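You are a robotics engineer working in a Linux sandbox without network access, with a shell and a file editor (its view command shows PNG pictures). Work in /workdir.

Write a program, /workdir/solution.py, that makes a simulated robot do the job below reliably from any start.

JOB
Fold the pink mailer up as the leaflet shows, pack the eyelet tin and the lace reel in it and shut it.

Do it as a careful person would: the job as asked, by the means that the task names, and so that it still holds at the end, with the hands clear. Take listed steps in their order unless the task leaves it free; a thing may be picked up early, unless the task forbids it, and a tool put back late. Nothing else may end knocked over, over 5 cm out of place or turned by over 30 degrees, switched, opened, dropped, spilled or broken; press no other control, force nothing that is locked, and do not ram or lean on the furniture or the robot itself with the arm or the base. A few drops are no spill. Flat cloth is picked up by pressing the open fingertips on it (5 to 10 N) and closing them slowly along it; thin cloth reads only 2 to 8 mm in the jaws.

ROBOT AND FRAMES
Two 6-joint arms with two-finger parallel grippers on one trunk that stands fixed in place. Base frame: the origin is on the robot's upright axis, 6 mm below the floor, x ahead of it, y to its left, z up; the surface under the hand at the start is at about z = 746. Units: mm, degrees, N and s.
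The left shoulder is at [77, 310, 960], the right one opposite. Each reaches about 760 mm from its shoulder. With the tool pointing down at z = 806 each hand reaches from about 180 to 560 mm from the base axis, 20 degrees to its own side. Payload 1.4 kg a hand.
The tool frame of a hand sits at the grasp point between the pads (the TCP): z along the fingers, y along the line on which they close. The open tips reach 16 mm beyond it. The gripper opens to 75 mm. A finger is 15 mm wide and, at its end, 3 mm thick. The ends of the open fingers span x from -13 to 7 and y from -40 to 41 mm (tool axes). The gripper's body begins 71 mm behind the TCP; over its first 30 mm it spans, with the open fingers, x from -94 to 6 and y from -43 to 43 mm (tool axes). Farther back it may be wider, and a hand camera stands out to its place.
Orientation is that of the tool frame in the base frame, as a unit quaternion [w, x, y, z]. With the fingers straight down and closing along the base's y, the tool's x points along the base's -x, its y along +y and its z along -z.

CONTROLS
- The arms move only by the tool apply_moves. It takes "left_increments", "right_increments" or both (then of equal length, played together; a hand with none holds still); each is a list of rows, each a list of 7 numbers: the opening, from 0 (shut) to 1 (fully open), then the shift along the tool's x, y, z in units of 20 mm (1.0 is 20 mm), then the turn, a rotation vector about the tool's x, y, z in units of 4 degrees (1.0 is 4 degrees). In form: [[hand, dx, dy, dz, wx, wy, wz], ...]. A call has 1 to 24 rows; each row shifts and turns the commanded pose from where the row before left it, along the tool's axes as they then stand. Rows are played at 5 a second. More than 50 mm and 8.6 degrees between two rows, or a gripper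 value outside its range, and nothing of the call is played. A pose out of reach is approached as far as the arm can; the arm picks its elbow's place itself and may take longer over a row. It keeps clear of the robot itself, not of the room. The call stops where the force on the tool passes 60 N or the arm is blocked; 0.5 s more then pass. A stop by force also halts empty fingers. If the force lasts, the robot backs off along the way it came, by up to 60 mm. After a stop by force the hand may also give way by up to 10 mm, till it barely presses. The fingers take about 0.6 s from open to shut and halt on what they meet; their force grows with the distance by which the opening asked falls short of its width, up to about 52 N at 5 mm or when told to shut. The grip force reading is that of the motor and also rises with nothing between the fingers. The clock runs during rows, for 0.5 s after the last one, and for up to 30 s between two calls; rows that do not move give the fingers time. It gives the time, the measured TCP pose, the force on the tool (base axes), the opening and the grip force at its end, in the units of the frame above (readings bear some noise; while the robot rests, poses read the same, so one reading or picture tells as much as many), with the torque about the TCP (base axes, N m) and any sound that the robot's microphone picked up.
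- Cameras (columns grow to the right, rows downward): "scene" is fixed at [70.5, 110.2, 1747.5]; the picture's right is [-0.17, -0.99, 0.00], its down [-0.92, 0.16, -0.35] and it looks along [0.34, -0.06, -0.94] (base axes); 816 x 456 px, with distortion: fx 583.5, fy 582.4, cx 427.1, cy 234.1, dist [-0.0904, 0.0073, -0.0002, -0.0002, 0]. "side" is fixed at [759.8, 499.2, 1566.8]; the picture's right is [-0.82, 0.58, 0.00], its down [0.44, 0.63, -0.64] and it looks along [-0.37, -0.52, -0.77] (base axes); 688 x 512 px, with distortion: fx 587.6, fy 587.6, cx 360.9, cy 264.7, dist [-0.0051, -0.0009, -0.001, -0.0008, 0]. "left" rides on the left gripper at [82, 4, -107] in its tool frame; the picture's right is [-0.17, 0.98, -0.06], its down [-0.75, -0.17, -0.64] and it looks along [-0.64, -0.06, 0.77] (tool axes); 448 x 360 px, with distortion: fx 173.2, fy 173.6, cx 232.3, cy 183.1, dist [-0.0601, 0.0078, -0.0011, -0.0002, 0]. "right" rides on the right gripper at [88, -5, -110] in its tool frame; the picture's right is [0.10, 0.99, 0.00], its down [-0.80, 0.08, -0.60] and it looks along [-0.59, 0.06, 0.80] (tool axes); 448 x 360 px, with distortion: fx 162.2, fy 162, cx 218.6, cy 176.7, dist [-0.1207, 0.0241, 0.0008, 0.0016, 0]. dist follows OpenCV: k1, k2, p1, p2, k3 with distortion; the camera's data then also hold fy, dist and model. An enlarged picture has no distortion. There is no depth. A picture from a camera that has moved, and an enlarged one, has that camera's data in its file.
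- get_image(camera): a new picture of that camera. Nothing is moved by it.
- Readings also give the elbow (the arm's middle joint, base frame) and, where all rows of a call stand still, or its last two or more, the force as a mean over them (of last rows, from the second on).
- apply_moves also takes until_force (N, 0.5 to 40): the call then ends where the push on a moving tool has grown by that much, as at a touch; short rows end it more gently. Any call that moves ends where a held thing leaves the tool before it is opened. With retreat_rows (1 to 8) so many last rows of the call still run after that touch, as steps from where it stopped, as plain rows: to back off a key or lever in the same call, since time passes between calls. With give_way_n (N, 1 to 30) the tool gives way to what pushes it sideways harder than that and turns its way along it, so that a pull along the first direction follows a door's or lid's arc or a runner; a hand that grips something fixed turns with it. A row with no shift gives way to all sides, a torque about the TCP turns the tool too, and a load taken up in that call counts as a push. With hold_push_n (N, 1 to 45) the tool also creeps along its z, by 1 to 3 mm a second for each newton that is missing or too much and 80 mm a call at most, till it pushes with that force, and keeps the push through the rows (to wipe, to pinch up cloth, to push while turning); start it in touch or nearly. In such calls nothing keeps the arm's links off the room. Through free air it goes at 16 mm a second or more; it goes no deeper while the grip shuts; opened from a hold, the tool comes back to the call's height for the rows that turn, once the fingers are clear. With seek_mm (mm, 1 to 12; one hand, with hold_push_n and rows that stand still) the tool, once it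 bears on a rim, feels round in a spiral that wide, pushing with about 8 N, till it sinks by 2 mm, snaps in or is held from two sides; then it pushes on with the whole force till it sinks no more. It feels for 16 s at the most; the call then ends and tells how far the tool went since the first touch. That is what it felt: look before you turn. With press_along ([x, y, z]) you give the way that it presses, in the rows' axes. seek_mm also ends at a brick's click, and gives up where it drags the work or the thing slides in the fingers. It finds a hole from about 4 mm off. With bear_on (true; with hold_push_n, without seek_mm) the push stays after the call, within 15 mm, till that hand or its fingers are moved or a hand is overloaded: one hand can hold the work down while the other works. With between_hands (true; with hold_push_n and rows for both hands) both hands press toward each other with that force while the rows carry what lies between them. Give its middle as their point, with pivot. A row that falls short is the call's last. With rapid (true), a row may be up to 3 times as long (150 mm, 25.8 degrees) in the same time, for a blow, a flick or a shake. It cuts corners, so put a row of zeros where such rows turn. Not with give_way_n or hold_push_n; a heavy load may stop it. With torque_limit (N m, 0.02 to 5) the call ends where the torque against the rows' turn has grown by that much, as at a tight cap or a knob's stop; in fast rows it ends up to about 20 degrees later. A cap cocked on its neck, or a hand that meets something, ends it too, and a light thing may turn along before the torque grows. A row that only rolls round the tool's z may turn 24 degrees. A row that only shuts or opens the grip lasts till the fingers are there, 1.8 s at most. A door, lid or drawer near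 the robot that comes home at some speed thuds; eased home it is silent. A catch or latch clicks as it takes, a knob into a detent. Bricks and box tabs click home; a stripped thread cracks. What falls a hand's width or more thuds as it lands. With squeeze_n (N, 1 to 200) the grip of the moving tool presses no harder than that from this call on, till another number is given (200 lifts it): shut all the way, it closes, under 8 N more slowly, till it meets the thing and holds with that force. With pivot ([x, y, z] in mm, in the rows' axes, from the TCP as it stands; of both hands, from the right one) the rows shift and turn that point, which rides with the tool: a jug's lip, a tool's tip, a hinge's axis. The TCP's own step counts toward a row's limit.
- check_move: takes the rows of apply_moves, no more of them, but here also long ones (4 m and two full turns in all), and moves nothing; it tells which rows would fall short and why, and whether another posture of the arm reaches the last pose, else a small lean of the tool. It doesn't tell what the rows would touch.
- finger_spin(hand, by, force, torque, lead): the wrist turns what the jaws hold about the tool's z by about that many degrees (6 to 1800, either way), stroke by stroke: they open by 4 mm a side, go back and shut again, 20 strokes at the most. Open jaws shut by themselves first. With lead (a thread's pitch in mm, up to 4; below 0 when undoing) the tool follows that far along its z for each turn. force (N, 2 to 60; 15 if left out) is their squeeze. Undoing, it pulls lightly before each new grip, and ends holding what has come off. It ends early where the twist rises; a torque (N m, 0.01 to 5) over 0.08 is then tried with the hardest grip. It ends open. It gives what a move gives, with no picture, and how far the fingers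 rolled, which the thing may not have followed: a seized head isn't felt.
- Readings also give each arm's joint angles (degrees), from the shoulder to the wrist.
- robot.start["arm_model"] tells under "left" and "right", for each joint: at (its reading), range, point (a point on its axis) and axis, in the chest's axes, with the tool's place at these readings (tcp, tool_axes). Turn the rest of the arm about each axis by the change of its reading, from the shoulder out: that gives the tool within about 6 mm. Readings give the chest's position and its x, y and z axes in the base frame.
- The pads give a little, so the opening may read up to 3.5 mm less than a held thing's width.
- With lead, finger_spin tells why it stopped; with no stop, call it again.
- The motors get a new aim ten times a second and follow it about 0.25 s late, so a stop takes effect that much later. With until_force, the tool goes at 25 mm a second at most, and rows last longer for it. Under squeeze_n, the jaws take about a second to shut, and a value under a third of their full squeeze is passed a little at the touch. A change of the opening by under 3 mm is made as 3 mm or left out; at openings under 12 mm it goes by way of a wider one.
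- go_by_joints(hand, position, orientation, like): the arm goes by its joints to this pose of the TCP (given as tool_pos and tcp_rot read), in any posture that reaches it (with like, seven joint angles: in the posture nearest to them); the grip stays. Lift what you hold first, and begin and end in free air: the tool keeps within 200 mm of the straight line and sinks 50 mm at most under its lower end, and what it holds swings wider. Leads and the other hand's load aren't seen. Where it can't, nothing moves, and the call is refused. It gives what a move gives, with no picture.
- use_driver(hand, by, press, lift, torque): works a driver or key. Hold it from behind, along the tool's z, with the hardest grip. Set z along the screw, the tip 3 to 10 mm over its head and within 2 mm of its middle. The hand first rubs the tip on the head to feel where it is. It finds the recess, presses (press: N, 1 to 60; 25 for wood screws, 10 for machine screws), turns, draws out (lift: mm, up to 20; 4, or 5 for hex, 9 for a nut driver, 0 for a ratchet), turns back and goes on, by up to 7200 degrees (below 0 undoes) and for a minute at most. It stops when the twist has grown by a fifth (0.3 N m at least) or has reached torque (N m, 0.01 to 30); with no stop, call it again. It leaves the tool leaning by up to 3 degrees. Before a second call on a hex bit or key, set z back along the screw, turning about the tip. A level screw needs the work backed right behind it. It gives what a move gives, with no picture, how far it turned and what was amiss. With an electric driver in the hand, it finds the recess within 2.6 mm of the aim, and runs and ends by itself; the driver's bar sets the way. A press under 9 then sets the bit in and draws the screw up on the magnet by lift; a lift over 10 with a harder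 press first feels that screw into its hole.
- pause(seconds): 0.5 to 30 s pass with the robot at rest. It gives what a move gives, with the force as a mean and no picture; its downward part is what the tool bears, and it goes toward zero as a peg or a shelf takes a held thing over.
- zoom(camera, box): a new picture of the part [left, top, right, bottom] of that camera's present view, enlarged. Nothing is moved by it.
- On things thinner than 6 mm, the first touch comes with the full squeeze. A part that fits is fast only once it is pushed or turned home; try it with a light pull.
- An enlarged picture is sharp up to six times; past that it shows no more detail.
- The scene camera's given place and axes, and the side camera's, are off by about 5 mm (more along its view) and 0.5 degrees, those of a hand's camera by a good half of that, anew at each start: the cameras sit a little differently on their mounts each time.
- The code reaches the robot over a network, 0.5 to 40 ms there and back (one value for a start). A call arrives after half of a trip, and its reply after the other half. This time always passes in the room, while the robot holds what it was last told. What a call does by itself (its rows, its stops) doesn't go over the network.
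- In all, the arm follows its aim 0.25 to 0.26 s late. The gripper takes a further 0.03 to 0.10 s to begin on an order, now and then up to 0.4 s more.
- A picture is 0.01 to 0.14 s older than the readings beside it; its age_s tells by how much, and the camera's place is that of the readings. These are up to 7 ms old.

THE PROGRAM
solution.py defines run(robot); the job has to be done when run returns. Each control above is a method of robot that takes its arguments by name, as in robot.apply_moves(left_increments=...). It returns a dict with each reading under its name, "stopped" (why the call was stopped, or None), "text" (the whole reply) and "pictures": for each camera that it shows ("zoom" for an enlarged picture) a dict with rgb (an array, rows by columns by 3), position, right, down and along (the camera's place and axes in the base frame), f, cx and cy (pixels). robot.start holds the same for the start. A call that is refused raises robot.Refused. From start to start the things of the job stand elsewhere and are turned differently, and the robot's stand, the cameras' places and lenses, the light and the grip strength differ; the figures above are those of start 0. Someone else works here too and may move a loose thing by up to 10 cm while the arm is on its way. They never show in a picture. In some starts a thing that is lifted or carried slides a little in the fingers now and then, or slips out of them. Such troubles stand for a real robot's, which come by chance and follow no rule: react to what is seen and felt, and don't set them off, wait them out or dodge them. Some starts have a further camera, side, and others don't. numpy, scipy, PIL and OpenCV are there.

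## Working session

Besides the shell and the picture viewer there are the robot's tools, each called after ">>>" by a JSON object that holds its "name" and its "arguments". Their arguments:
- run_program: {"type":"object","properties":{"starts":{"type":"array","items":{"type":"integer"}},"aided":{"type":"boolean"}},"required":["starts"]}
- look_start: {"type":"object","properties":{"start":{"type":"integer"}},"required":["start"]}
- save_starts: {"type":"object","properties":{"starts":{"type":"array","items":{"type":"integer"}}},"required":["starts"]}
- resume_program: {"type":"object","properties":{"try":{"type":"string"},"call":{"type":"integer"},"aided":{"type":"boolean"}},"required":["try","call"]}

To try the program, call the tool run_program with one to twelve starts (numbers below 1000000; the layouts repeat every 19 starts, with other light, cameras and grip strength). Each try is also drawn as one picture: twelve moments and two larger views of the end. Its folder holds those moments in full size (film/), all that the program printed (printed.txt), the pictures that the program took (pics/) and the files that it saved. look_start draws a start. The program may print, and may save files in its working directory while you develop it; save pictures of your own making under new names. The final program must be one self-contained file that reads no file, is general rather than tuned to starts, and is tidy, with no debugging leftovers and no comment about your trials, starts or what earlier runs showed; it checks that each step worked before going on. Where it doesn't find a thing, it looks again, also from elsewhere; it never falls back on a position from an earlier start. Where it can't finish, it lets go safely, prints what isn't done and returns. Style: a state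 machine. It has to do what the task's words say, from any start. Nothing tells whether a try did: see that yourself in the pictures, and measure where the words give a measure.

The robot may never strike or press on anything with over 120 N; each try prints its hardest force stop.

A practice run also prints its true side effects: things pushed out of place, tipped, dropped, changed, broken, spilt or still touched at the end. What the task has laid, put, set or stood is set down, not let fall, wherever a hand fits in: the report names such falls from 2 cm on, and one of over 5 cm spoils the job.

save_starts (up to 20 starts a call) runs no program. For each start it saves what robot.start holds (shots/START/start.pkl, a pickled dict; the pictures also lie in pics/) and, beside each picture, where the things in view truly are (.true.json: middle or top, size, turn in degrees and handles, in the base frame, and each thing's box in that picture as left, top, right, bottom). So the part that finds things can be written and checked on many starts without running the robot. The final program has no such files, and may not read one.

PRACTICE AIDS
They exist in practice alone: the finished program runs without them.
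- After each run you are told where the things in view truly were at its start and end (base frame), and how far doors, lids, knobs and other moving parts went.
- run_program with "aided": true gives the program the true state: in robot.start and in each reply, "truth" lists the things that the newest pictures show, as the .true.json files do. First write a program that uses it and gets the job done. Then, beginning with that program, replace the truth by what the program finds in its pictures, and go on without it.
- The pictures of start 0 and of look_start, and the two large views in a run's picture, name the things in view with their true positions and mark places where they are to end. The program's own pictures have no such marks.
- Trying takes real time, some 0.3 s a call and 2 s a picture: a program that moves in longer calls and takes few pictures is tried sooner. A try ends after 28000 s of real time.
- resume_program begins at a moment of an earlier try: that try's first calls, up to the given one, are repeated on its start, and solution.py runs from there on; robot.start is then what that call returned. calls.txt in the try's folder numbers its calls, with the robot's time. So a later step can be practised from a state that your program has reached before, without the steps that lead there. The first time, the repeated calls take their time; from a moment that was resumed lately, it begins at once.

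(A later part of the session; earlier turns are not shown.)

```bash
cd /workdir && cat src/h_fold.py
```

```text
# ---------------------------------------------------------------- folding the tray

CORNER = vec(6.5, 0, 16)
PINCH = vec(0, 0, 8)
SETTING_TIME = 6


def press_down(arm, x, y, grip, rotation=None):
    """Queues holding the card on the table with both fingertips."""
    arm.to((x, y, 110), along(arm, 38) if rotation is None else rotation, CORNER, grip, pace=40)
    arm.to((x, y, 10))
    arm.to((x, y, CARD / 2), force=-EZ, pace=3)
    arm.to(force=-14 * EZ, rows=3)


def let_up(arm):
    arm.to(rows=3)
    arm.by(10 * EZ, pace=5)
    arm.by(100 * EZ)


def brace(holder, arm):
    """Queues for the holding hand the force that meets the other hand's push; half of it if it only presses on the card."""
    push = (0.5 if holder.grip else 1) * arm.force @ holder.work[:3, :3]
    holder.to(force=(-push[0], -push[1], holder.force[2]), rows=len(arm.queue) - len(holder.queue))


def pinch(body, arm, place, squeeze=18):
    """Shuts the fingers on one layer of card."""
    arm.to(place, grip=0, rows=7)
    body.play(squeeze_n=squeeze)
    if not arm.holds(0.8, 4):
        body.pause(1)
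    if not arm.holds(0.8, 5):
        raise Trouble(f'the {arm.hand} fingers missed the card')


class Hinge:
    """A flat panel that turns about a crease: a point of the crease, the way the panel runs and its length."""

    def __init__(self, point, way, length):
        self.point, self.way, self.length = vec(*point, 0), vec(*way, 0), length
        self.axis = np.cross(self.way, EZ)

    def turned(self, angle, out, up=0):
        return turn(angle * self.axis) @ (out * self.way + up * EZ)

    def place(self, angle, out, up=0):
        return self.point + self.turned(angle, out, up)

    def angle_of(self, place):
        return np.degrees(np.arctan2(place[2] + 1, (place - self.point) @ self.way))

    def pad(self, rotation, height=0):
        """The point on the shut fingers that faces the panel's edge, at a height over their tips."""
        x, y, _ = -self.way @ rotation
        return 6.5 if max(x, -rotation[2, 0]) > 0.1 else 0.7, np.sign(y) * (3 + 0.135 * height), 16 - height


def lift_edge(job, arm, hinge, rotation, top, push):
    """Presses a fingertip against a flat panel's cut edge and lifts the panel by friction to an angle."""
    body, holder, length, way = job.body, job.other(arm), hinge.length, hinge.way
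    arm.to(hinge.place(0, length + 8, 90), rotation, hinge.pad(rotation), 0, pace=40)
    arm.to(hinge.place(0, length + 8, 5))
    body.play()
    arm.to(hinge.place(0, length + 5, -2.5), force=-EZ, pace=2)
    arm.to(hinge.place(0, length + 4, -2.5), force=-6 * EZ)
    body.play()
    for out, inward, down in ((3, 0, 2.5), (-1, 2, 2.5), (-2, push, 3), (-2, push, 5), (-2, push, 3)):
        arm.to(hinge.place(0, length + out, -3), force=-inward * way - down * EZ, pace=2)
        brace(holder, arm)
    body.play()
    reached = aim = 0
    lift = 1.3
    for _ in range(8):
        for aim in np.linspace(aim, min(reached + 18, top + 3), 4)[1:]:
            arm.to(hinge.place(aim, length - 2, -1.5), turn(aim / 2 * hinge.axis) @ rotation,
                   force=hinge.turned(aim, -push, lift), pace=9, swing=5)
        brace(holder, arm)
        body.play()
        reached = hinge.angle_of(arm.place())
        lift += 0.1 * (aim - reached)
        if reached > top - 3:
            break
    for out in (0, 3, 12):
        arm.to(hinge.place(min(reached, top + 5), length + out))
        brace(holder, arm)
    arm.by(hinge.turned(top, 8), rotation=rotation)


def push_over(body, arm, hinge, rotation, rest, leans, push, end=174):
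    """Lays a panel that stands a little open over flat, and holds it there till its crease has set."""
    def leaning(angle):
        return turn(-np.interp(angle, (90, 150), leans) * hinge.axis) @ rotation

    length, way = hinge.length, hinge.way
    height = min(length * sin(rest) - 2, 12)
    edge = hinge.place(rest, length, -1.5)
    arm.to(edge + 12 * way + 10 * EZ, leaning(0), hinge.pad(rotation, height), 0)
    arm.to(edge + 10 * way)
    body.play()
    arm.to(edge + 3 * way, pace=3)
    arm.to(edge, force=-2 * way, pace=3)
    arm.to(force=-push * way)
    body.play()
    for angle in np.arange(rest + 5, 91, 7):
        inward = np.interp(angle, (50, 80), (push, 0))
        arm.to(hinge.place(angle, length - 1, -1.5), force=hinge.turned(angle, -inward, 1.5), pace=12)
    for angle in (*range(100, end - 1, 9), end, end):
        arm.to(hinge.place(angle, length - height, -1.5), leaning(angle), hinge.pad(rotation),
               force=hinge.turned(angle, 0, angle / 30), pace=12)
    body.play()
    body.pause(SETTING_TIME)
    for angle in np.linspace(end - 14, 0.43 * end, 7):
        arm.to(hinge.place(angle, length - height, -1.5), leaning(angle), pace=15)
    arm.by(60 * EZ)


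def fold_back_ear(job, arm, hold=(20, 40), heading=0, back=0):
    """The other hand, turned by a heading, holds the blank down at a place on its own side."""
    holder, s = job.other(arm), arm.sign
    press_down(holder, hold[0], -hold[1] * s, 45, turn(heading * EZ) @ along(holder, 38))
    holder.to(force=-17 * EZ)
    job.body.play()
    lift_edge(job, arm, Hinge((64, 75 * s), (0, s), 45), turn(20 * s * EZ) @ across(arm), 42, 7 + job.failures % 3)
    push_over(job.body, arm, Hinge((72, 75 * s), (0, s), 45), across(arm, back), 15, (12, 0), 4)
    job.stand_back(arm)
    job.body.play()
    let_up(holder)
    job.angles[arm.hand + ' back ear'] = 102


def on_back_ear(arm, angle):
    return vec(49, 75 * arm.sign, 0) + turn(-angle * EY) @ vec(39, 0, 29)


def take_back_ear(job, arm, back):
    beside = on_back_ear(arm, job.angles['back']) - 4 * arm.sign * EY
    arm.to(beside + turn(-back * EY) @ vec(-15, 0, 70), across(arm, back), PINCH, 30, pace=40)
    arm.to(beside + turn(-back * EY) @ vec(0, 0, 30))
    arm.to(beside, pace=10)
    job.body.play()
    pinch(job.body, arm, on_back_ear(arm, job.angles['back']))


def swing_back_wall(job, arm, back, end):
    """Pinches the standing back ear and turns the back wall up by it. The hand keeps its hold."""
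    start = job.angles['back']
    take_back_ear(job, arm, back)
    for angle in np.linspace(start, end, int((end - start) / 5) + 2):
        arm.to(on_back_ear(arm, angle), across(arm, back + angle - start), force=turn(-angle * EY) @ vec(-0.6, 0, 0.8))
    job.body.play()
    job.angles['back'] = end


def leave_pinch(arm, grip=24):
    """Queues opening the fingers, drawing them up along the card and going out to the hand's own side."""
    jaws = arm.goal[:3, 1] @ arm.work[:3, :3]
    arm.to(grip=grip, rows=3)
    arm.by(55 * unit(EZ - jaws[2] * jaws))
    arm.by((0, 30 * arm.sign, 15))


def bend_back_wall(job, arm):
    """One stroke that leaves the back wall standing more steeply."""
    start = job.angles['back']
    back = max(start - 38, -8)
    swing_back_wall(job, arm, back, start + 50 - back)
    job.body.pause(SETTING_TIME)
    leave_pinch(arm)
    job.stand_back(arm)
    job.body.play()
    job.angles['back'] *= 0.48


def raise_back_wall(job):
    press_down(job.left, -25, 35, 36)
    job.body.play()
    bend_back_wall(job, job.right)
    let_up(job.left)


def tip_on_lid(job, arm):
    """Presses the back wall flat, so that the base rocks up off the table."""
    hinge, start = Hinge((49, 15 * arm.sign), (1, 0), 61), job.angles['back']
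    arm.to(hinge.place(start, 50, 12) + 60 * EZ, along(arm, 38), CORNER + 16 * arm.sign * EY, 29, pace=40)
    arm.to(hinge.place(start, 50, 12))
    for angle in np.linspace(start, 0, 9):
        arm.to(hinge.place(angle, 50, CARD / 2), pace=6)
    arm.to(force=-10 * EZ, rows=2)


def raise_front_wall(job):
    """Takes the front wall in the air, and keeps it up while the base comes down again."""
    body, arm, holder = job.body, job.right, job.left

    def hold(base, wall, out=42):
        return vec(49 - 98 * cos(base) - out * cos(wall), 36 * arm.sign, 98 * sin(base) + out * sin(wall))

    tip_on_lid(job, holder)
    start, steep = job.angles['back'], 60
    job.angles.update(base=start)
    body.play()
    rotation = along(arm, 35, 90 - steep)
    arm.to(hold(start, start) + 55 * vec(-cos(steep), 0, sin(steep)), rotation, PINCH, 60, pace=40)
    arm.to(hold(start, start), pace=15)
    body.play(squeeze_n=200)
    for angle in np.linspace(start, steep, 5):
        arm.to(hold(angle, angle), grip=np.interp(angle, (start, steep), (60, 20)))
    pinch(body, arm, None, 22)
    let_up(holder)
    job.stand_back(holder)
    body.play()
    for share in np.linspace(0, 1, 12):
        wall = steep + share * (95 - steep)
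        arm.to(hold(steep * (1 - share), wall), along(arm, 35, 90 - wall), force=-3 * share * EZ)
    job.angles.update(base=0, back=start)
    body.play()
    arm.to(hold(0, 78), along(arm, 35, 12))
    leave_pinch(arm, 50)
    job.angles['front'] = 55


def hold_base(job, arm):
    press_down(arm, 28, 5 * arm.sign, 26, along(arm, 38, -11))
    arm.to(force=(-2, 0, -15))
    job.body.play()
    job.angles['base'] = 0


def set_base_down(job):
    """Rocks a mailer that has tipped on its lid back. If it tips again, its back wall is bent up further."""
    holder = min(job.left, job.right, key=lambda arm: job.angles[arm.hand + ' outer'] > 20)
    hold_base(job, holder)
    if job.failures:
        bend_back_wall(job, job.other(holder))
    let_up(holder)


def fold_front_wall(job):
    arm, holder = job.right, job.left
    hold_base(job, holder)
    arm.to((-100, -30, 100), along(arm, 35), CORNER, 0, pace=40)
    push_over(job.body, arm, Hinge((-49, -30), (-1, 0), 61.5), along(arm, 35), job.angles['front'], (0, 30), 1.5, 153)
    job.stand_back(arm)
    job.body.play()
    let_up(holder)
    job.angles['front'] = 100


def hold_front_wall(job, arm, angle=86):
    """Holds the mailer down by its front wall, and that just short of upright, where the side walls pass it."""
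    hinge = Hinge((-49, 48 * arm.sign), (-1, 0), 61.5)
    above = hinge.place(job.angles['front'], 110)
    arm.to(above, along(arm, 36), TIP, 46, pace=40)
    arm.to(hinge.place(job.angles['front'], 45) - 8 * arm.sign * EY - 4 * EZ, pace=15)
    job.body.play()
    arm.to(hinge.place(angle, 41) - 8 * arm.sign * EY, along(arm, 36, 90 - angle))
    pinch(job.body, arm, None)
    arm.to(force=-8 * EZ, rows=2)
    job.body.play()
    job.angles['front'] = angle


def lead(job, arm, moves, axes, force):
    """Pushes held card along a path. The aim stays just ahead of the finger, and the force follows its lag."""
    holder, last, aim, reached = job.other(arm), len(moves) - 1, 0, 0
    places = np.array([move['place'] for move in moves])
    for _ in range(last):
        for aim in range(aim + 1, min(reached + 3, last) + 1) or [aim]:
            arm.to(**moves[aim], force=axes[aim] @ force)
        brace(holder, arm)
        job.body.play()
        lag = arm.lag() - holder.lag() * (1, 1, 0)
        reached = np.linalg.norm(places - (places[aim] - lag), axis=1).argmin()
        force = force + 0.07 * lag @ axes[aim]
        if aim == last and reached >= last - 1:
            return
        if np.linalg.norm(force) > 11:
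            break
    raise Trouble(f'the card does not give way to the {arm.hand} finger')


def sweep_flat(job, arm, crease, way, side, radius, rotation, gap=0):
    """Sweeps a flap of an upright panel round with one finger, and pinches it flat on the panel till it has set."""
    body, holder, grip = job.body, job.other(arm), min(74, radius + 24)
    finger = (0, np.sign(rotation[:, 1] @ side) * (grip / 2 + 1.5), 16)

    def ahead(angle):
        return cos(angle) * side - sin(angle) * way

    def behind(angle):
        clear = 1.5 + 3 * abs(cos(angle)) + 9 * abs(sin(angle))
        return crease + radius * ahead(angle - 90) - clear * ahead(angle)

    arm.to(behind(-22) + 75 * EZ, rotation, finger, grip, pace=40)
    arm.to(behind(-22), pace=15)
    body.play(squeeze_n=200)
    arm.to(behind(0), pace=6)
    angles = range(0, 161, 8)
    lead(job, arm, [dict(place=behind(angle)) for angle in angles],
         [np.column_stack([ahead(angle - 100), ahead(angle - 10)]) for angle in angles], vec(0, 2))
    flat = crease - (radius + 4) * way
    for width in range(int(grip) - 10, 14, -10):
        arm.to(flat + (min((behind(160) - crease) @ side, width - 3) - width / 2) * side, point=TIP, grip=width,
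               force=-side)
    arm.to(flat + max(gap / 2 - 2, 1.5) * side, grip=gap, rows=6)
    brace(holder, arm)
    body.play(squeeze_n=22)
    body.pause(SETTING_TIME)
    arm.to(flat + 12 * way + 4 * side, grip=18 + gap / 2, rows=3)
    arm.to(crease - 12 * way + 6 * side, grip=30 + gap / 2, rows=2)
    arm.to(crease + 30 * way + 6 * side, pace=12)
    arm.by(75 * EZ)


def fold_front_ear(job, arm):
    holder, s = job.other(arm), arm.sign
    hold_front_wall(job, holder, 90)
    sweep_flat(job, arm, vec(-49, 75 * s, 18), s * EY, EX, 33, along(arm, 35))
    job.stand_back(arm)
    job.body.play()
    leave_pinch(holder)
    job.angles[arm.hand + ' front ear'] = 102


def inner_wall(arm, outer, top, inner):
    return panel_poses({arm.hand + ' outer': outer, arm.hand + ' top': top, arm.hand + ' inner': inner})[arm.hand + ' inner']


def follow(job, arm, holder):
    """Shifts the working hand's frame by as much as the holding hand has given way."""
    arm.work = job.mailer @ frame(origin=-holder.lag() * (1, 1, 0))


def lift_side_wall(job, arm):
    """Tilts the mailer to get a finger under its side wall, stands that up and creases its top."""
    body, holder, s = job.body, job.other(arm), arm.sign
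    spot, finger = vec(-28, 161 * s, -CARD / 2), vec(6.5, -2 * s, 16)
    hold_front_wall(job, holder)
    held = inverse(job.mailer) @ holder.goal
    tilted = about(vec(0, -205 * s, 0), 10 * s * EX) @ held
    holder.to(apply(tilted, holder.point), tilted[:3, :3], swing=2)
    under = vec(spot[0], 178 * s, 32)
    arm.to(under + (0, 50 * s, 70), across(arm, 20, 45), finger, 0, pace=40)
    arm.to(under + (0, 45 * s, 8))
    body.play()
    arm.to(under, pace=10)
    body.play()
    holder.to(apply(held, holder.point), held[:3, :3], rows=8)
    holder.to(force=-8 * EZ, rows=2)
    arm.to(apply(inner_wall(arm, 55, 0, 0), spot), rows=8, force=(0, -0.7 * s, 0.5))
    for outer in (67, 79, 90):
        arm.to(apply(inner_wall(arm, outer, 0, 0), spot), across(arm, 20, 45 - (outer - 55) / 2), force=-1.5 * s * EY)
    brace(holder, arm)
    body.play()
    for top in range(10, 101, 15):
        follow(job, arm, holder)
        pose = inner_wall(arm, 90, top, 10)
        arm.to(apply(pose, spot), force=4 * pose[:3, 2] - s * EY, rows=2)
        brace(holder, arm)
        if top % 30 == 10:
            body.play()
    body.pause(SETTING_TIME)
    for angle in (80, 65, 50, 40):
        arm.to(apply(inner_wall(arm, angle, angle, 0), spot), pace=15)
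        brace(holder, arm)
    arm.by((0, 25 * s, 40))
    job.stand_back(arm)
    body.play()
    leave_pinch(holder)
    job.angles.update({arm.hand + ' outer': 50, arm.hand + ' top': 50, arm.hand + ' inner': 5})


def stand_outer_wall(job, arm, spot, back):
    """Queues standing the outer wall up: by the inner wall, or with the outer finger if that is bent far over."""
    s, finger = arm.sign, (6.5, -38 * arm.sign, 16)
    outer, top, inner = (job.angles[f'{arm.hand} {name}'] for name in ('outer', 'top', 'inner'))
    if top + inner < 75:
        first = apply(inner_wall(arm, outer - 10, top, inner), spot)
        arm.to(first + 60 * EZ, across(arm, back, 20), finger, 74, pace=40)
        arm.to(first)
        for angle in np.linspace(outer, 90, 6):
            arm.to(apply(inner_wall(arm, angle, top + (angle - outer) / 3, inner), spot), force=(0, -s * angle / 60, -0.5))
    else:
        arm.to((spot[0], 125 * s, 150), across(arm, back, 34), finger, 74, pace=40)
        arm.to((spot[0], 125 * s, 82))
        arm.to((spot[0], 20 * s, 82), force=-2.5 * s * EY, pace=10)


def roll_side_wall(job, arm):
    """Rolls the inner wall over the ears with one finger, and pinches the two walls together."""
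    body, s, back = job.body, arm.sign, 25
    spot = vec(-12, 192 * s, -CARD / 2)

    def roll(top, inner, lean, inward):
        pose = inner_wall(arm, 90, top, inner)
        tip = apply(pose, spot)
        grip = (82 - s * tip[1]) / cos(lean)
        arm.to(tip, across(arm, back, lean), (6.5, -s * grip / 2, 16), grip, (0, -inward * s, 2 * pose[2, 2]), 8, rows=2)

    stand_outer_wall(job, arm, spot, back)
    roll(75, 18, 20, 1.5)
    body.play(squeeze_n=16)
    for step in ((80, 22, 19, 1.5), (85, 28, 17, 1), (88, 40, 14, 1), (86, 55, 10, 0), (84, 70, 7, 0), (78, 84, 4, 0)):
        roll(*step)
    body.play()
    low = 9 + np.clip(arm.lag()[2], -4, 2)
    for squeeze in (26, 36, 46):
        arm.to((spot[0], 70 * s, low), across(arm, back, 2), CORNER, 27, force=-EZ, rows=3)
        arm.to((spot[0], 72 * s, low), grip=0, rows=2)
        arm.to((spot[0], 74 * s, low + 5), across(arm, back, 6), force=EZ, rows=6)
        body.play(squeeze_n=squeeze)
        if arm.holds(6, 10.5):
            return
    raise Trouble(f'the {arm.hand} walls do not close')


def heard_click(job, arm):
    if 'click' in job.body.news:
        job.clicked.add(arm.hand)
    return arm.hand in job.clicked


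def draw_tab_in(job, arm):
    """Slides the fingers down the pinched walls, ever more loosely, till the inner wall's tab clicks into its slot."""
    for squeeze, force in ((8, 16), (5, 20), (3, 20)):
        arm.to(rotation=across(arm, 25, 1), rows=2)
        arm.to(force=-force * EZ, rows=6)
        job.body.play(squeeze_n=squeeze)
        if heard_click(job, arm):
            break
    arm.to(arm.place(), rows=2)


def hold_back_wall(job, holder):
    swing_back_wall(job, holder, job.angles['back'] - 38, 89)
    job.glance('back', holder)
    if job.angles['back'] < 74:
        raise Trouble('the back wall has not come upright')


def lock_side_wall(job, arm):
    """The other hand holds the back wall upright or, where a locked side wall already does that, the front wall."""
    holder, s = job.other(arm), arm.sign
    (hold_back_wall if job.angles[holder.hand + ' outer'] < 80 else hold_front_wall)(job, holder)
    job.clicked.discard(arm.hand)
    job.body.news = ''
    roll_side_wall(job, arm)
    draw_tab_in(job, arm)
    for grip, height in ((36, 12), (50, 25), (74, 50), (74, 85)):
        arm.to((-12, 85 * s, height), across(arm, 25, height / 5), (6.5, s * grip / 2, 16), grip, pace=10, rows=2)
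    arm.by((0, 60 * s, 40))
    job.stand_back(arm)
    job.body.play()
    leave_pinch(holder)
    job.angles.update({arm.hand + ' outer': 90, arm.hand + ' top': 87, arm.hand + ' inner': 93})


def press_on_side_wall(job, arm, force):
    """Sets both fingertips on the top of a side wall and presses."""
    s, aim = arm.sign, 74
    for _ in range(5):
        arm.to((-11, aim * s, 70), rows=2)
        arm.to((-11, aim * s, 61), force=-EZ, pace=3)
        job.body.play()
        miss = arm.place()[1] * s - 75
        if abs(miss) < 1.6:
            break
        aim -= 0.7 * miss
    arm.to(force=(0, -s, -force), rows=int(force / 3))
    job.body.play()
    if arm.place()[2] < 42:
        arm.to(arm.place() + (0, 15 * s, 10), rows=2)
        job.body.play()
        raise Trouble(f'the {arm.hand} fingers slipped off the side wall')


def press_tab_home(job, arm):
    """Seats a side wall's tab in its slot by pressing on the wall's top."""
    holder, beside = job.other(arm), ((-15, 155 * arm.sign, 95), along(arm, 20, 15))
    if held := job.angles[holder.hand + ' outer'] < 20:
        hold_back_wall(job, holder)
    job.body.news = ''
    arm.to(*beside, TIP, 24, pace=40)
    arm.to((-11, 80 * arm.sign, 80), along(arm, 3))
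    press_on_side_wall(job, arm, 32 if job.failures else 24)
    heard_click(job, arm)
    arm.to(rows=3)
    arm.by(15 * EZ, pace=8)
    arm.to(*beside)
    job.stand_back(arm)
    job.body.play()
    if held:
        leave_pinch(holder)
```

```bash
cd /workdir && cat src/j_lid.py src/g_job.py src/d_arm.py
```

```text
# ---------------------------------------------------------------- shutting the lid

ON_FLAP = vec(241, 12, -CARD / 2)


def on_lid(job, panel, point, **angles):
    return apply(panel_poses({**job.angles, **angles})[panel], point)


def take_lid(job, arm, panel, hold, out):
    """Pinches the standing lid, or its flap, from above."""
    rotation = along(arm, out, job.angles['back'] + job.angles['lid'] + job.angles['flap'] - 90)
    arm.to(on_lid(job, panel, (275, 130 * arm.sign, 0)), rotation, PINCH, 60, pace=40)
    arm.to(on_lid(job, panel, hold + (30, 22 * arm.sign, 0)))
    arm.to(on_lid(job, panel, hold), pace=15)
    job.body.play(squeeze_n=200)
    pinch(job.body, arm, None, 22)


def fold_wing(job, arm):
    holder, s = job.other(arm), arm.sign
    take_lid(job, holder, 'lid', vec(197, 44 * holder.sign, 0), 38)
    job.angles['lid'] = 90 - job.angles['back']
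    holder.to(on_lid(job, 'lid', (197, 44 * holder.sign, 0)), along(holder, 38), force=-3 * EZ, rows=3)
    sweep_flat(job, arm, on_lid(job, 'lid', (153, 67 * s, 0)), s * EY, -EX, 33, along(arm, 58), 13)
    job.stand_back(arm)
    job.body.play()
    leave_pinch(holder)
    job.angles[arm.hand + ' wing'] = 100


def hold_side_wall(job, arm):
    """Holds the tray down by the top of a side wall, clear of the lid's way."""
    arm.to((-11, 110 * arm.sign, 95), along(arm, 70), CORNER, 54, pace=40)
    press_on_side_wall(job, arm, 14)


def leave_side_wall(arm):
    arm.to(rows=3)
    arm.by((0, 30 * arm.sign, 25))


def crease_flap(job):
    """Pinches the tuck flap from above and turns it forward while the lid stays upright."""
    body, arm, holder = job.body, job.right, job.left
    hold, upright = vec(240, -25, 0), 90 - job.angles['back']

    def take(lid, flap, **how):
        arm.to(on_lid(job, 'flap', hold, lid=upright + lid, flap=flap), along(arm, 30, lid + flap), **how)
        brace(holder, arm)

    hold_side_wall(job, holder)
    take_lid(job, arm, 'flap', hold, 30)
    for angle in np.linspace(job.angles['flap'], 88, 14):
        take(-angle / 11, angle, force=min(angle / 20, 1.2) * EX)
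    body.play()
    body.pause(SETTING_TIME)
    for angle in (75, 65, 55, 50):
        take(0, angle)
    arm.to(grip=45, rows=3)
    arm.by(-60 * arm.goal[:3, 2] @ arm.work[:3, :3])
    arm.by(-70 * EY)
    body.play()
    leave_side_wall(holder)
    job.angles.update(lid=upright, flap=50)


def straddle(arm, lid, flap, slack=0):
    """The move that puts one fingertip on the flap and the other behind the lid."""
    poses = panel_poses({'back': 90, 'lid': lid, 'flap': flap})
    lean = max(lid - 45, -10)
    tip, normal = apply(poses['flap'], ON_FLAP), poses['lid'][:3, 2]
    grip = slack + (apply(poses['lid'], ON_FLAP) - tip) @ normal / (vec(cos(lean), 0, sin(lean)) @ normal)
    return dict(place=tip, rotation=along(arm, 35, lean), point=(6.5, -arm.sign * grip / 2, 16), grip=grip, pace=10)


def lid_axes(lid):
    """The ways toward the lid's hinge and onward round it."""
    return vec((sin(lid + 22), -cos(lid + 22)), (0, 0), (-cos(lid + 22), -sin(lid + 22)))


def tuck_flap(job):
    """Bends the flap in, takes the corner of lid and flap between the fingers, and leads the flap behind the front wall."""
    body, arm, holder = job.body, job.right, job.left
    hold_side_wall(job, holder)
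    first = on_lid(job, 'flap', ON_FLAP)
    arm.to(first + (0, 150 * arm.sign, 40), along(arm, 35, -10), (6.5, -20 * arm.sign, 16), 40, pace=40)
    arm.to(first + (8, 0, 16))
    body.play(squeeze_n=200)
    bend = [(np.interp(share, (0, 0.45), (job.angles['lid'] + job.angles['back'] - 90, 35)),
             np.interp(share, (0, 0.45, 1), (job.angles['flap'], 80, 126)), 3 + 7 * share) for share in np.linspace(0, 1, 19)]
    lead(job, arm, [straddle(arm, *step) for step in bend], [lid_axes(lid) for lid, *_ in bend], vec(3, 1.5))
    arm.to(**straddle(arm, 35, 122), force=arm.force @ arm.work[:3, :3], rows=4)
    angles = range(35, 69, 3)
    lead(job, arm, [straddle(arm, lid, 122) for lid in angles], [lid_axes(lid) for lid in angles], vec(3.5, 2.5))
    shut_lid(job, arm, angles[-1])


def shut_lid(job, arm, start):
    """Takes the one finger off the flap, and presses the lid shut with the other."""
    holder, rear = job.other(arm), (6.5, arm.sign * arm.grip / 2, 16)
    spot = apply(inverse(job.mailer @ panel_poses({'back': 90, 'lid': start})['lid']) @ arm.goal, rear)
    for lid, lean, grip in ((start, 16, 57), (start, 8, 60), (71, 2, 66), (76, -2, 74), (83, -4, 74), (90, -6, 74)):
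        arm.to(on_lid(job, 'lid', spot, back=90, lid=lid), along(arm, 35, lean), (6.5, arm.sign * grip / 2, 16), grip,
               force=-(lid - 48) / 4 * EZ, rows=2)
    holder.to(force=-12 * EZ, rows=8)
    job.body.play()
    leave_side_wall(holder)
    job.body.play()
    job.body.pause(SETTING_TIME)
    let_up(arm)
    job.angles.update(lid=91, flap=89)


def press_lid_home(job):
    arm = job.right
    arm.to((-20, 130 * arm.sign, 110), along(arm, 20), CORNER, 30, pace=40)
    arm.to((-20, 0, 85))
    arm.to((-20, 0, 62), force=-2 * EZ, pace=5)
    arm.to(force=-12 * EZ, rows=4)
    job.body.play()
    let_up(arm)
    job.angles['lid'] = 91


def open_lid(job):
    """Pushes the lid back up by the edge of its flap, where the flap has missed the tray."""
    arm, holder = job.right, job.left

    def edge(lid):
        return on_lid(job, 'flap', (260.5, 10, 0), lid=lid) - (4, 0, 12)

    hold_side_wall(job, holder)
    start = job.angles['lid']
    arm.to(edge(start) + (-20, 130 * arm.sign, 30), along(arm, 45), CORNER, 0, pace=40)
    arm.to(edge(start) - 14 * EX)
    job.body.play()
    for lid in np.linspace(start, -8, 14):
        arm.to(edge(lid), force=(2, 0, 1))
    job.body.play()
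    job.body.pause(SETTING_TIME)
    arm.to(edge(20))
    arm.by((-30, 130 * arm.sign, 0))
    job.body.play()
    leave_side_wall(holder)
    job.angles['lid'] = 10


# ---------------------------------------------------------------- what the job knows

BLANK_BOX = np.array([(x, y, 0) for x in (-135, 285) for y in (-230, 230)], float)
BLANK_DOTS = np.argwhere(BLANK_PANELS[::24, ::24]) * 24
DOT_PANELS = np.r_[CUT_PANELS[::3], BLANK_PANELS[tuple(BLANK_DOTS.T)] - 1]
DOT_POINTS = np.vstack([CUT_POINTS[::3], BLANK_PLAN.xy[tuple(BLANK_DOTS.T)] @ np.eye(2, 3)])
GOOD_MATCH, FAIR_MATCH = 0.65, 0.5


class Job:
    """The robot, and what it knows of the mailer, the table and the things to pack."""

    def __init__(self, robot):
        self.robot, self.body = robot, Body(robot)
        self.left, self.right = self.body.left, self.body.right
        self.scene_fix = np.eye(4)
        self.overview = self.mailer = self.table = self.calibrated_at = self.held = None
        self.angles, self.seen = dict.fromkeys(PANELS, 0.0), dict.fromkeys(PANELS, 0.0)
        self.things = dict.fromkeys(MARKINGS)
        self.packed, self.moved_aside, self.clicked = {}, set(), set()
        self.tries, self.failures, self.match = Counter(), 0, 1

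    def other(self, arm):
        return self.body.arms[OTHER[arm.hand]]

    def set_mailer(self, pose):
        self.mailer = self.left.work = self.right.work = pose

    def card(self):
        """Points all over the mailer as it stands."""
        return on_panels(placed_panels(self.mailer, self.angles)[DOT_PANELS], DOT_POINTS)

    def loose_things(self):
        return {name: thing for name, thing in self.things.items() if thing and name not in self.packed}

    def scene(self, points=None):
        """A new view of the scene camera, enlarged round the points if some are given."""
        if points is None:
            picture = self.robot.get_image(camera='scene')['pictures']['scene']
        else:
            picture = self.robot.zoom(camera='scene', box=self.overview.box_round(points))['pictures']['zoom']
        return View(picture, self.scene_fix @ camera_pose(picture))

    def hand_view(self, arm):
        return View(self.robot.get_image(camera=arm.hand)['pictures'][arm.hand], arm.pose() @ arm.mount)

    def stand_back(self, *arms):
        """Queues the way to where a hand is clear of the mailer and its camera watches it."""
        x, y, z = self.mailer[:3, 3]
        for arm in arms:
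            arm.work = frame(origin=(np.clip(x, 300, 400), np.clip(y, -80, 80), z))
            arm.to((30, 230 * arm.sign, 130), across(arm, 0, 50), TIP, pace=40, swing=8)
            arm.work = self.mailer

    def see_mailer(self, moved, *arms):
        """Gives the mailer's pose, its crease angles and their match by new views, and the one from above."""
        above = self.scene(apply(self.mailer, np.vstack([BLANK_BOX, (50, 0, 230)])))
        evidence = [Evidence(view, self.mailer[:3, 3], view is above) for view in (above, *map(self.hand_view, arms))]
        pose, angles = fit_mailer(evidence, self.mailer, [self.angles, self.seen], moved)
        return pose, angles, np.mean([view.fill(placed_panels(pose, angles)) for view in evidence]), above

    def glance(self, crease, holder):
        """Looks where the mailer has got to while a hand holds it by this panel."""
        pose, angles, *_ = self.see_mailer([crease], self.other(holder))
        if np.linalg.norm(pose[:3, 3] - self.mailer[:3, 3]) < 20:
            self.set_mailer(pose)
            self.angles[crease] = angles[crease]

    def look(self, moved=()):
        """Takes the hands clear and looks at the mailer and the things. A thing that is hidden keeps its place."""
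        self.stand_back(self.left, self.right)
        self.body.play()
        pose, self.seen, self.match, above = self.see_mailer(moved, self.left, self.right)
        self.angles = dict(self.seen)
        self.set_mailer(pose)
        for name, thing in self.loose_things().items():
            if not self.spot(name, above, thing.place, 170) and self.in_sight(above, thing.place):
                self.things[name] = None

    def in_sight(self, view, place):
        """Tells whether a view shows a thing at this place, with no hand and no lid before it."""
        lid = self.card()[self.card()[:, 2] > self.table.height + 70]
        balls = [(lid, np.full(len(lid), -20))] + [arm.balls(arm.joints()[0]) for arm in (self.left, self.right)]
        ray = unit(view.pose[:3, 3] - place)
        return (view.holds(view.pixels(place + oval(45, 45)[0])).all()
                and all((np.linalg.norm(np.cross(middles - place, ray), axis=1) > radii + 40).all() for middles, radii in balls))

    def spot(self, name, view, *near):
        """Looks for a thing in a view, and notes where it is. Tells whether it was found."""
        thing = find_thing(view, self.table, name, *near)
        expected = near and np.linalg.norm(thing.place - near[0]) < 15
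        if thing.match < (FAIR_MATCH if expected else GOOD_MATCH) or near and not self.in_sight(view, thing.place):
            return False
        self.things[name] = thing
        x, y, _ = apply(inverse(self.mailer), thing.place)
        if abs(x) < 35 and abs(y) < 55 and min(self.angles[hand + ' outer'] for hand in HANDS) > 80:
            self.packed[name] = y
        return True


def sight_blank(job, rough):
    """The flat blank's pose as the scene camera sees it."""
    view = job.scene(apply(rough, BLANK_BOX))
    told, view.pose = view.pose, inverse(rough) @ view.pose
    if not sight_flat_blank(view, (16, 8, 5, 3, 2)):
        raise Trouble('the flat mailer is not where it was seen')
    return told @ inverse(view.pose)


def calibrate(job, rough):
    """Calibrates the scene camera and both arms on the flat blank."""
    park(job.body, job.left, job.right)
    seen = sight_blank(job, rough)
    blank = frame(turn(turn_of(seen[:3, :3]) * EZ), (*seen[:2, 3], (rough if job.table else seen)[2, 3]))
    fix = blank @ inverse(seen)
    job.scene_fix, job.overview.pose = fix @ job.scene_fix, fix @ job.overview.pose
    for arm in (job.left, job.right):
        model = calibrate_arm(job.body, arm, blank)
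        if abs(apply(sight_blank(job, blank), BLANK_BOX) - apply(blank, BLANK_BOX))[:, :2].max() > 3:
            raise Trouble('the flat mailer was moved')
        arm.errors, arm.stand, arm.mount = model
        job.body.forget_moves()
    job.calibrated_at = blank[:3, 3]
    return blank


def survey(job):
    """Finds the flat blank, calibrates on it, and maps the table."""
    park(job.body, job.left, job.right)
    job.overview = job.scene()
    rough, score = find_flat_blank(job.overview, vec(400, 0), TABLE_HEIGHT)
    if score < 12:
        raise Trouble('the flat mailer is not in sight')
    blank = calibrate(job, rough)
    job.overview = job.scene()
    job.table = Table(job.overview, blank)
    job.set_mailer(blank)
    for name in job.things:
        if job.spot(name, job.overview):
            job.table.free(job.things[name].place)


def seek_things(job):
    """Looks for missing things with the arms out of the way, then enlarged, then from the hands."""
    def views():
        park(job.body, job.left, job.right)
        yield job.scene()
        for x, y in itertools.product((330, 580), (0, 280, -280)):
            if job.overview.holds(job.overview.pixels((x, y, job.table.height))):
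                yield job.scene(vec(x, y, job.table.height) + 180 * vec((1, 1, 0), (1, -1, 0), (-1, 1, 0), (-1, -1, 0)))
        for arm in (job.left, job.right):
            for x, y in ((300, 400), (430, 380), (430, 230)):
                arm.to((x, y * arm.sign, job.table.height + 130), DOWN, TIP, 74, pace=40)
                job.body.play()
                yield job.hand_view(arm)

    for view in views():
        if all([job.things[name] or job.spot(name, view) for name in job.things]):
            return


# ---------------------------------------------------------------- moving the arms

TIP = vec(0, 0, 16)
NO_FORCE = vec(0, 0, 0)
STIFFNESS = vec(80, 80, 80, 10, 10, 10)
FRICTION = vec(0.23, 0.23, 0.23, 0.42, 0.45, 0.38)
DROOP = vec(0, 0.015, 0.015, 0, 0, 0)
LINK_MASSES = (1.4, 0.9, 0.46, 0.4, 0.7)
CHEST_ROOM = 22


class Trouble(Exception):
    """A step can't go on as planned."""


def reading(reply, hand):
    w, x, y, z = reply[hand + '_tcp_rot']
    return frame(Rotation.from_quat([x, y, z, w]).as_matrix(), reply[hand + '_tool_pos'])


def blend(first, last, share, point=TIP):
    """A pose between two others, with the given point of the tool on a straight line."""
    rotation = first[:3, :3] @ turn(share * turn_of(first[:3, :3].T @ last[:3, :3]))
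    return frame(rotation, (1 - share) * apply(first, point) + share * apply(last, point) - rotation @ point)


def rows_between(first, last, millimetres, degrees):
    step = inverse(first) @ last
    return int(np.ceil(max(np.linalg.norm(step[:3, 3]) / millimetres, np.linalg.norm(turn_of(step[:3, :3])) / degrees)))


def joint_torques(places, axes, point, force):
    return (np.cross(point - places, force) * axes).sum(1) / 1000


def weight_torques(hand, q):
    pose, places, axes = chain(hand, q)
    middles = [*(places[1:4] + places[2:5]) / 2, places[4], apply(pose, (-44, 0, -90))]
    return sum(joint_torques(places, axes, middle, -9.81 * mass * EZ) * (np.arange(6) <= link)
               for link, (middle, mass) in enumerate(zip(middles, LINK_MASSES), 1))


def error_causes(hand, q, lag=np.zeros(6)):
    """What parts the true joint angles from their readings: offset, sag, play under weight, play when driven."""
    weight = weight_torques(hand, q)
    return np.array([np.ones(6), weight, np.tanh(weight / 0.05), np.tanh(lag / 0.1)])


class Arm:
    """One arm, its calibration and the moves that are queued for it."""

    def __init__(self, hand, start):
        self.hand, self.sign = hand, SIGN[hand]
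        self.errors, self.stand = np.zeros((4, 6)), np.eye(4)
        self.read = self.commanded = self.aim = self.goal = reading(start, hand)
        self.mount = inverse(self.read) @ camera_pose(start['pictures'][hand])
        self.width = self.grip = min(start[hand + '_gripper_width'], 75)
        self.q, self.lead = joints_for(hand, self.read)[0], np.zeros(6)
        self.work, self.point, self.force = np.eye(4), TIP, NO_FORCE
        self.queue = []

    def joints(self):
        """The joint readings and the causes of their errors."""
        q = joints_for(self.hand, self.read)[0]
        return q, error_causes(self.hand, q, joints_for(self.hand, self.commanded)[0] - q)

    def pose(self):
        q, causes = self.joints()
        return self.stand @ chain(self.hand, q + (self.errors * causes).sum(0))[0]

    def place(self):
        """Where the tool's working point is, in the frame of the work."""
        return apply(inverse(self.work) @ self.pose(), self.point)

    def lag(self):
        return apply(inverse(self.work) @ self.goal, self.point) - self.place()

    def joints_at(self, pose):
        """Joint angles for a pose, and how far they and their readings stay inside their limits."""
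        q, room = joints_for(self.hand, inverse(self.stand) @ pose)
        return q, min(room, *(q - self.errors[0] - JOINT_LOW), *(JOINT_HIGH - q + self.errors[0]))

    def holds(self, least, most):
        return least < self.width < most

    def balls(self, q):
        middles, radii = arm_balls(self.hand, q)
        return apply(self.stand, middles), radii

    def joints_near(self, pose):
        """Joint angles for a pose; at the end of its reach the hand leans a little toward the shoulder."""
        tip = apply(pose, self.point)
        axis = unit(np.cross(tip - (60, 300 * self.sign, 0), EZ))
        for lean in np.arange(0, 12, 0.5):
            q, room = self.joints_at(about(tip, lean * axis) @ pose)
            if room > 0:
                return q
        raise Trouble(f'the {self.hand} arm does not reach')

    def to(self, place=None, rotation=None, point=None, grip=None, force=NO_FORCE, pace=25, swing=7, rows=1):
        """Queues a straight move of the working point in the frame of the work, pushing with a force at its end."""
        self.point = self.point if point is None else vec(*point)
        self.grip = self.grip if grip is None else grip
        now = inverse(self.work) @ self.goal
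        place = apply(now, self.point) if place is None else vec(*place)
        rotation = now[:3, :3] if rotation is None else rotation
        first, last = self.goal, self.work @ frame(rotation, place - rotation @ self.point)
        before, after = self.force, self.work[:3, :3] @ vec(*force)
        count = max(rows, rows_between(first, last, pace, swing))
        for share in np.arange(1, count + 1) / count:
            self.add(blend(first, last, share, self.point), before + share * (after - before), pace >= 40 and share < 1)

    def by(self, shift, **how):
        self.to(apply(inverse(self.work) @ self.goal, self.point) + shift, **how)

    def read_joints(self, q):
        """What the joints read where they truly have these angles, and the torques of the arm's weight."""
        causes = error_causes(self.hand, q)
        return q - (self.errors * causes).sum(0), causes[1]

    def yielding(self, q, point, force):
        """How far the soft joints give way when a point of the tool pushes with a force."""
        pose, places, axes = chain(self.hand, q)
        return np.degrees(joint_torques(places, axes, apply(pose, point), force) / STIFFNESS)

    def add(self, goal, force, on_the_way):
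        """Queues the command under which the arm comes to a pose and pushes there. A mere way may bend round the chest."""
        q, weight = self.read_joints(self.joints_near(goal))
        friction = FRICTION + 0.055 * abs(weight)
        self.lead = np.clip(self.lead + 8 * (q - self.q), -friction, friction)
        for share in (1, 0.8, 0.6, 0.3, 0):
            aim = q + self.lead + self.yielding(q, self.point, force * (share, share, 1)) - DROOP * weight
            aim = np.clip(aim, JOINT_LOW + 0.5, JOINT_HIGH - 0.5)
            if chest_gap(arm_balls(self.hand, aim, self.grip)) > CHEST_ROOM:
                self.goal, self.force, self.q = goal, force, q
                self.queue.append((chain(self.hand, aim)[0], self.grip, q))
                return
        if not on_the_way:
            raise Trouble(f'the {self.hand} hand would come too near the chest')
        self.add(frame(origin=(4, 0, 4)) @ goal, force, True)

    def row(self, aim, grip):
        step = inverse(self.commanded) @ aim
        self.commanded = aim
        return [float(np.clip(grip / 75, 0, 1)), *step[:3, 3] / 20, *turn_of(step[:3, :3]) / 4]


class Body:
    """Both arms and the calls that move them."""

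    def __init__(self, robot):
        self.robot = robot
        self.arms = {hand: Arm(hand, robot.start) for hand in HANDS}
        self.left, self.right = self.arms.values()
        self.news = ''

    def take(self, reply):
        self.news += reply['text']
        for hand, arm in self.arms.items():
            arm.read, arm.width = reading(reply, hand), reply[hand + '_gripper_width']

    def pause(self, seconds):
        self.take(self.robot.pause(seconds=seconds))

    def check_apart(self):
        paths = [[arm.balls(2 * q - arm.read_joints(q)[0]) for *_, q in arm.queue or [(arm.q,)]] for arm in self.arms.values()]
        for row in range(max(map(len, paths))):
            if arm_gap(*(path[min(row, len(path) - 1)] for path in paths)) < -4:
                raise Trouble('the arms would meet')

    def play(self, loaded=False, **options):
        """Plays the queued moves of both arms together, and goes on where card slipped or an arm fell a little short."""
        self.check_apart()
        shortfall = 0
        while self.left.queue or self.right.queue:
            moving = [arm for arm in self.arms.values() if arm.queue]
            rows, steps = {arm.hand: [] for arm in moving}, []
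            for step in range(max(len(arm.queue) for arm in moving)):
                targets = [(arm, arm.commanded, *arm.queue[min(step, len(arm.queue) - 1)][:2]) for arm in moving]
                count = max(1, *(rows_between(first, last, 45, 8.4) for _, first, last, _ in targets))
                if len(steps) + count > 24:
                    break
                steps += [step] * count
                for arm, first, last, grip in targets:
                    rows[arm.hand] += [arm.row(blend(first, last, (k + 1) / count), grip) for k in range(count)]
            reply = self.robot.apply_moves(**{hand + '_increments': rows[hand] for hand in rows}, **options)
            self.take(reply)
            short = re.search(r'out of reach.*short by ([\d.]+) mm', reply['text'])
            stop = re.search(r'row (\d+)', reply['stopped'] or short and short[0] or '')
            played = steps[min(int(stop[1]), len(steps)) - 1 if stop else -1] + 1
            for arm in moving:
                arm.aim, arm.queue = arm.queue[:played][-1][0], arm.queue[played:]
            if reply['stopped'] or short:
                options = {}
                for arm in self.arms.values():
                    arm.commanded = arm.read if reply['stopped'] else self.settle(arm)
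                    arm.queue = arm.queue or [(arm.aim, arm.grip, arm.q)]
                if reply['stopped'] and (loaded or 'left the tool' not in reply['stopped']):
                    raise Trouble(reply['stopped'])
                shortfall += float(short[1]) + 3 if short else 0
                if shortfall > 40:
                    raise Trouble('an arm falls short of its aim')

    def settle(self, arm):
        """Makes the pose where a hand is its commanded one, and gives that."""
        pose = arm.read
        x, y, z, w = Rotation.from_matrix(pose[:3, :3]).as_quat()
        try:
            self.take(self.robot.go_by_joints(hand=arm.hand, position=pose[:3, 3].tolist(), orientation=[w, x, y, z]))
        except self.robot.Refused:
            return arm.aim
        return pose

    def forget_moves(self):
        for arm in self.arms.values():
            arm.queue, arm.goal, arm.force, arm.q = [], arm.pose(), NO_FORCE, arm.joints()[0]


def sin(degrees):
    return np.sin(np.radians(degrees))


def cos(degrees):
    return np.cos(np.radians(degrees))


def across(arm, back=0, out=0):
    """The jaws close along y, the camera is toward the robot; the hand leans back and out to its own side."""
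    return turn(-arm.sign * out * EX) @ turn(-back * EY) @ DOWN


def along(arm, out=0, back=0):
    """The jaws close along x, the camera is on the outside; the hand leans out to its own side and back."""
    return turn(-back * EY) @ turn(-arm.sign * out * EX) @ turn(-arm.sign * 90 * EZ) @ DOWN
```

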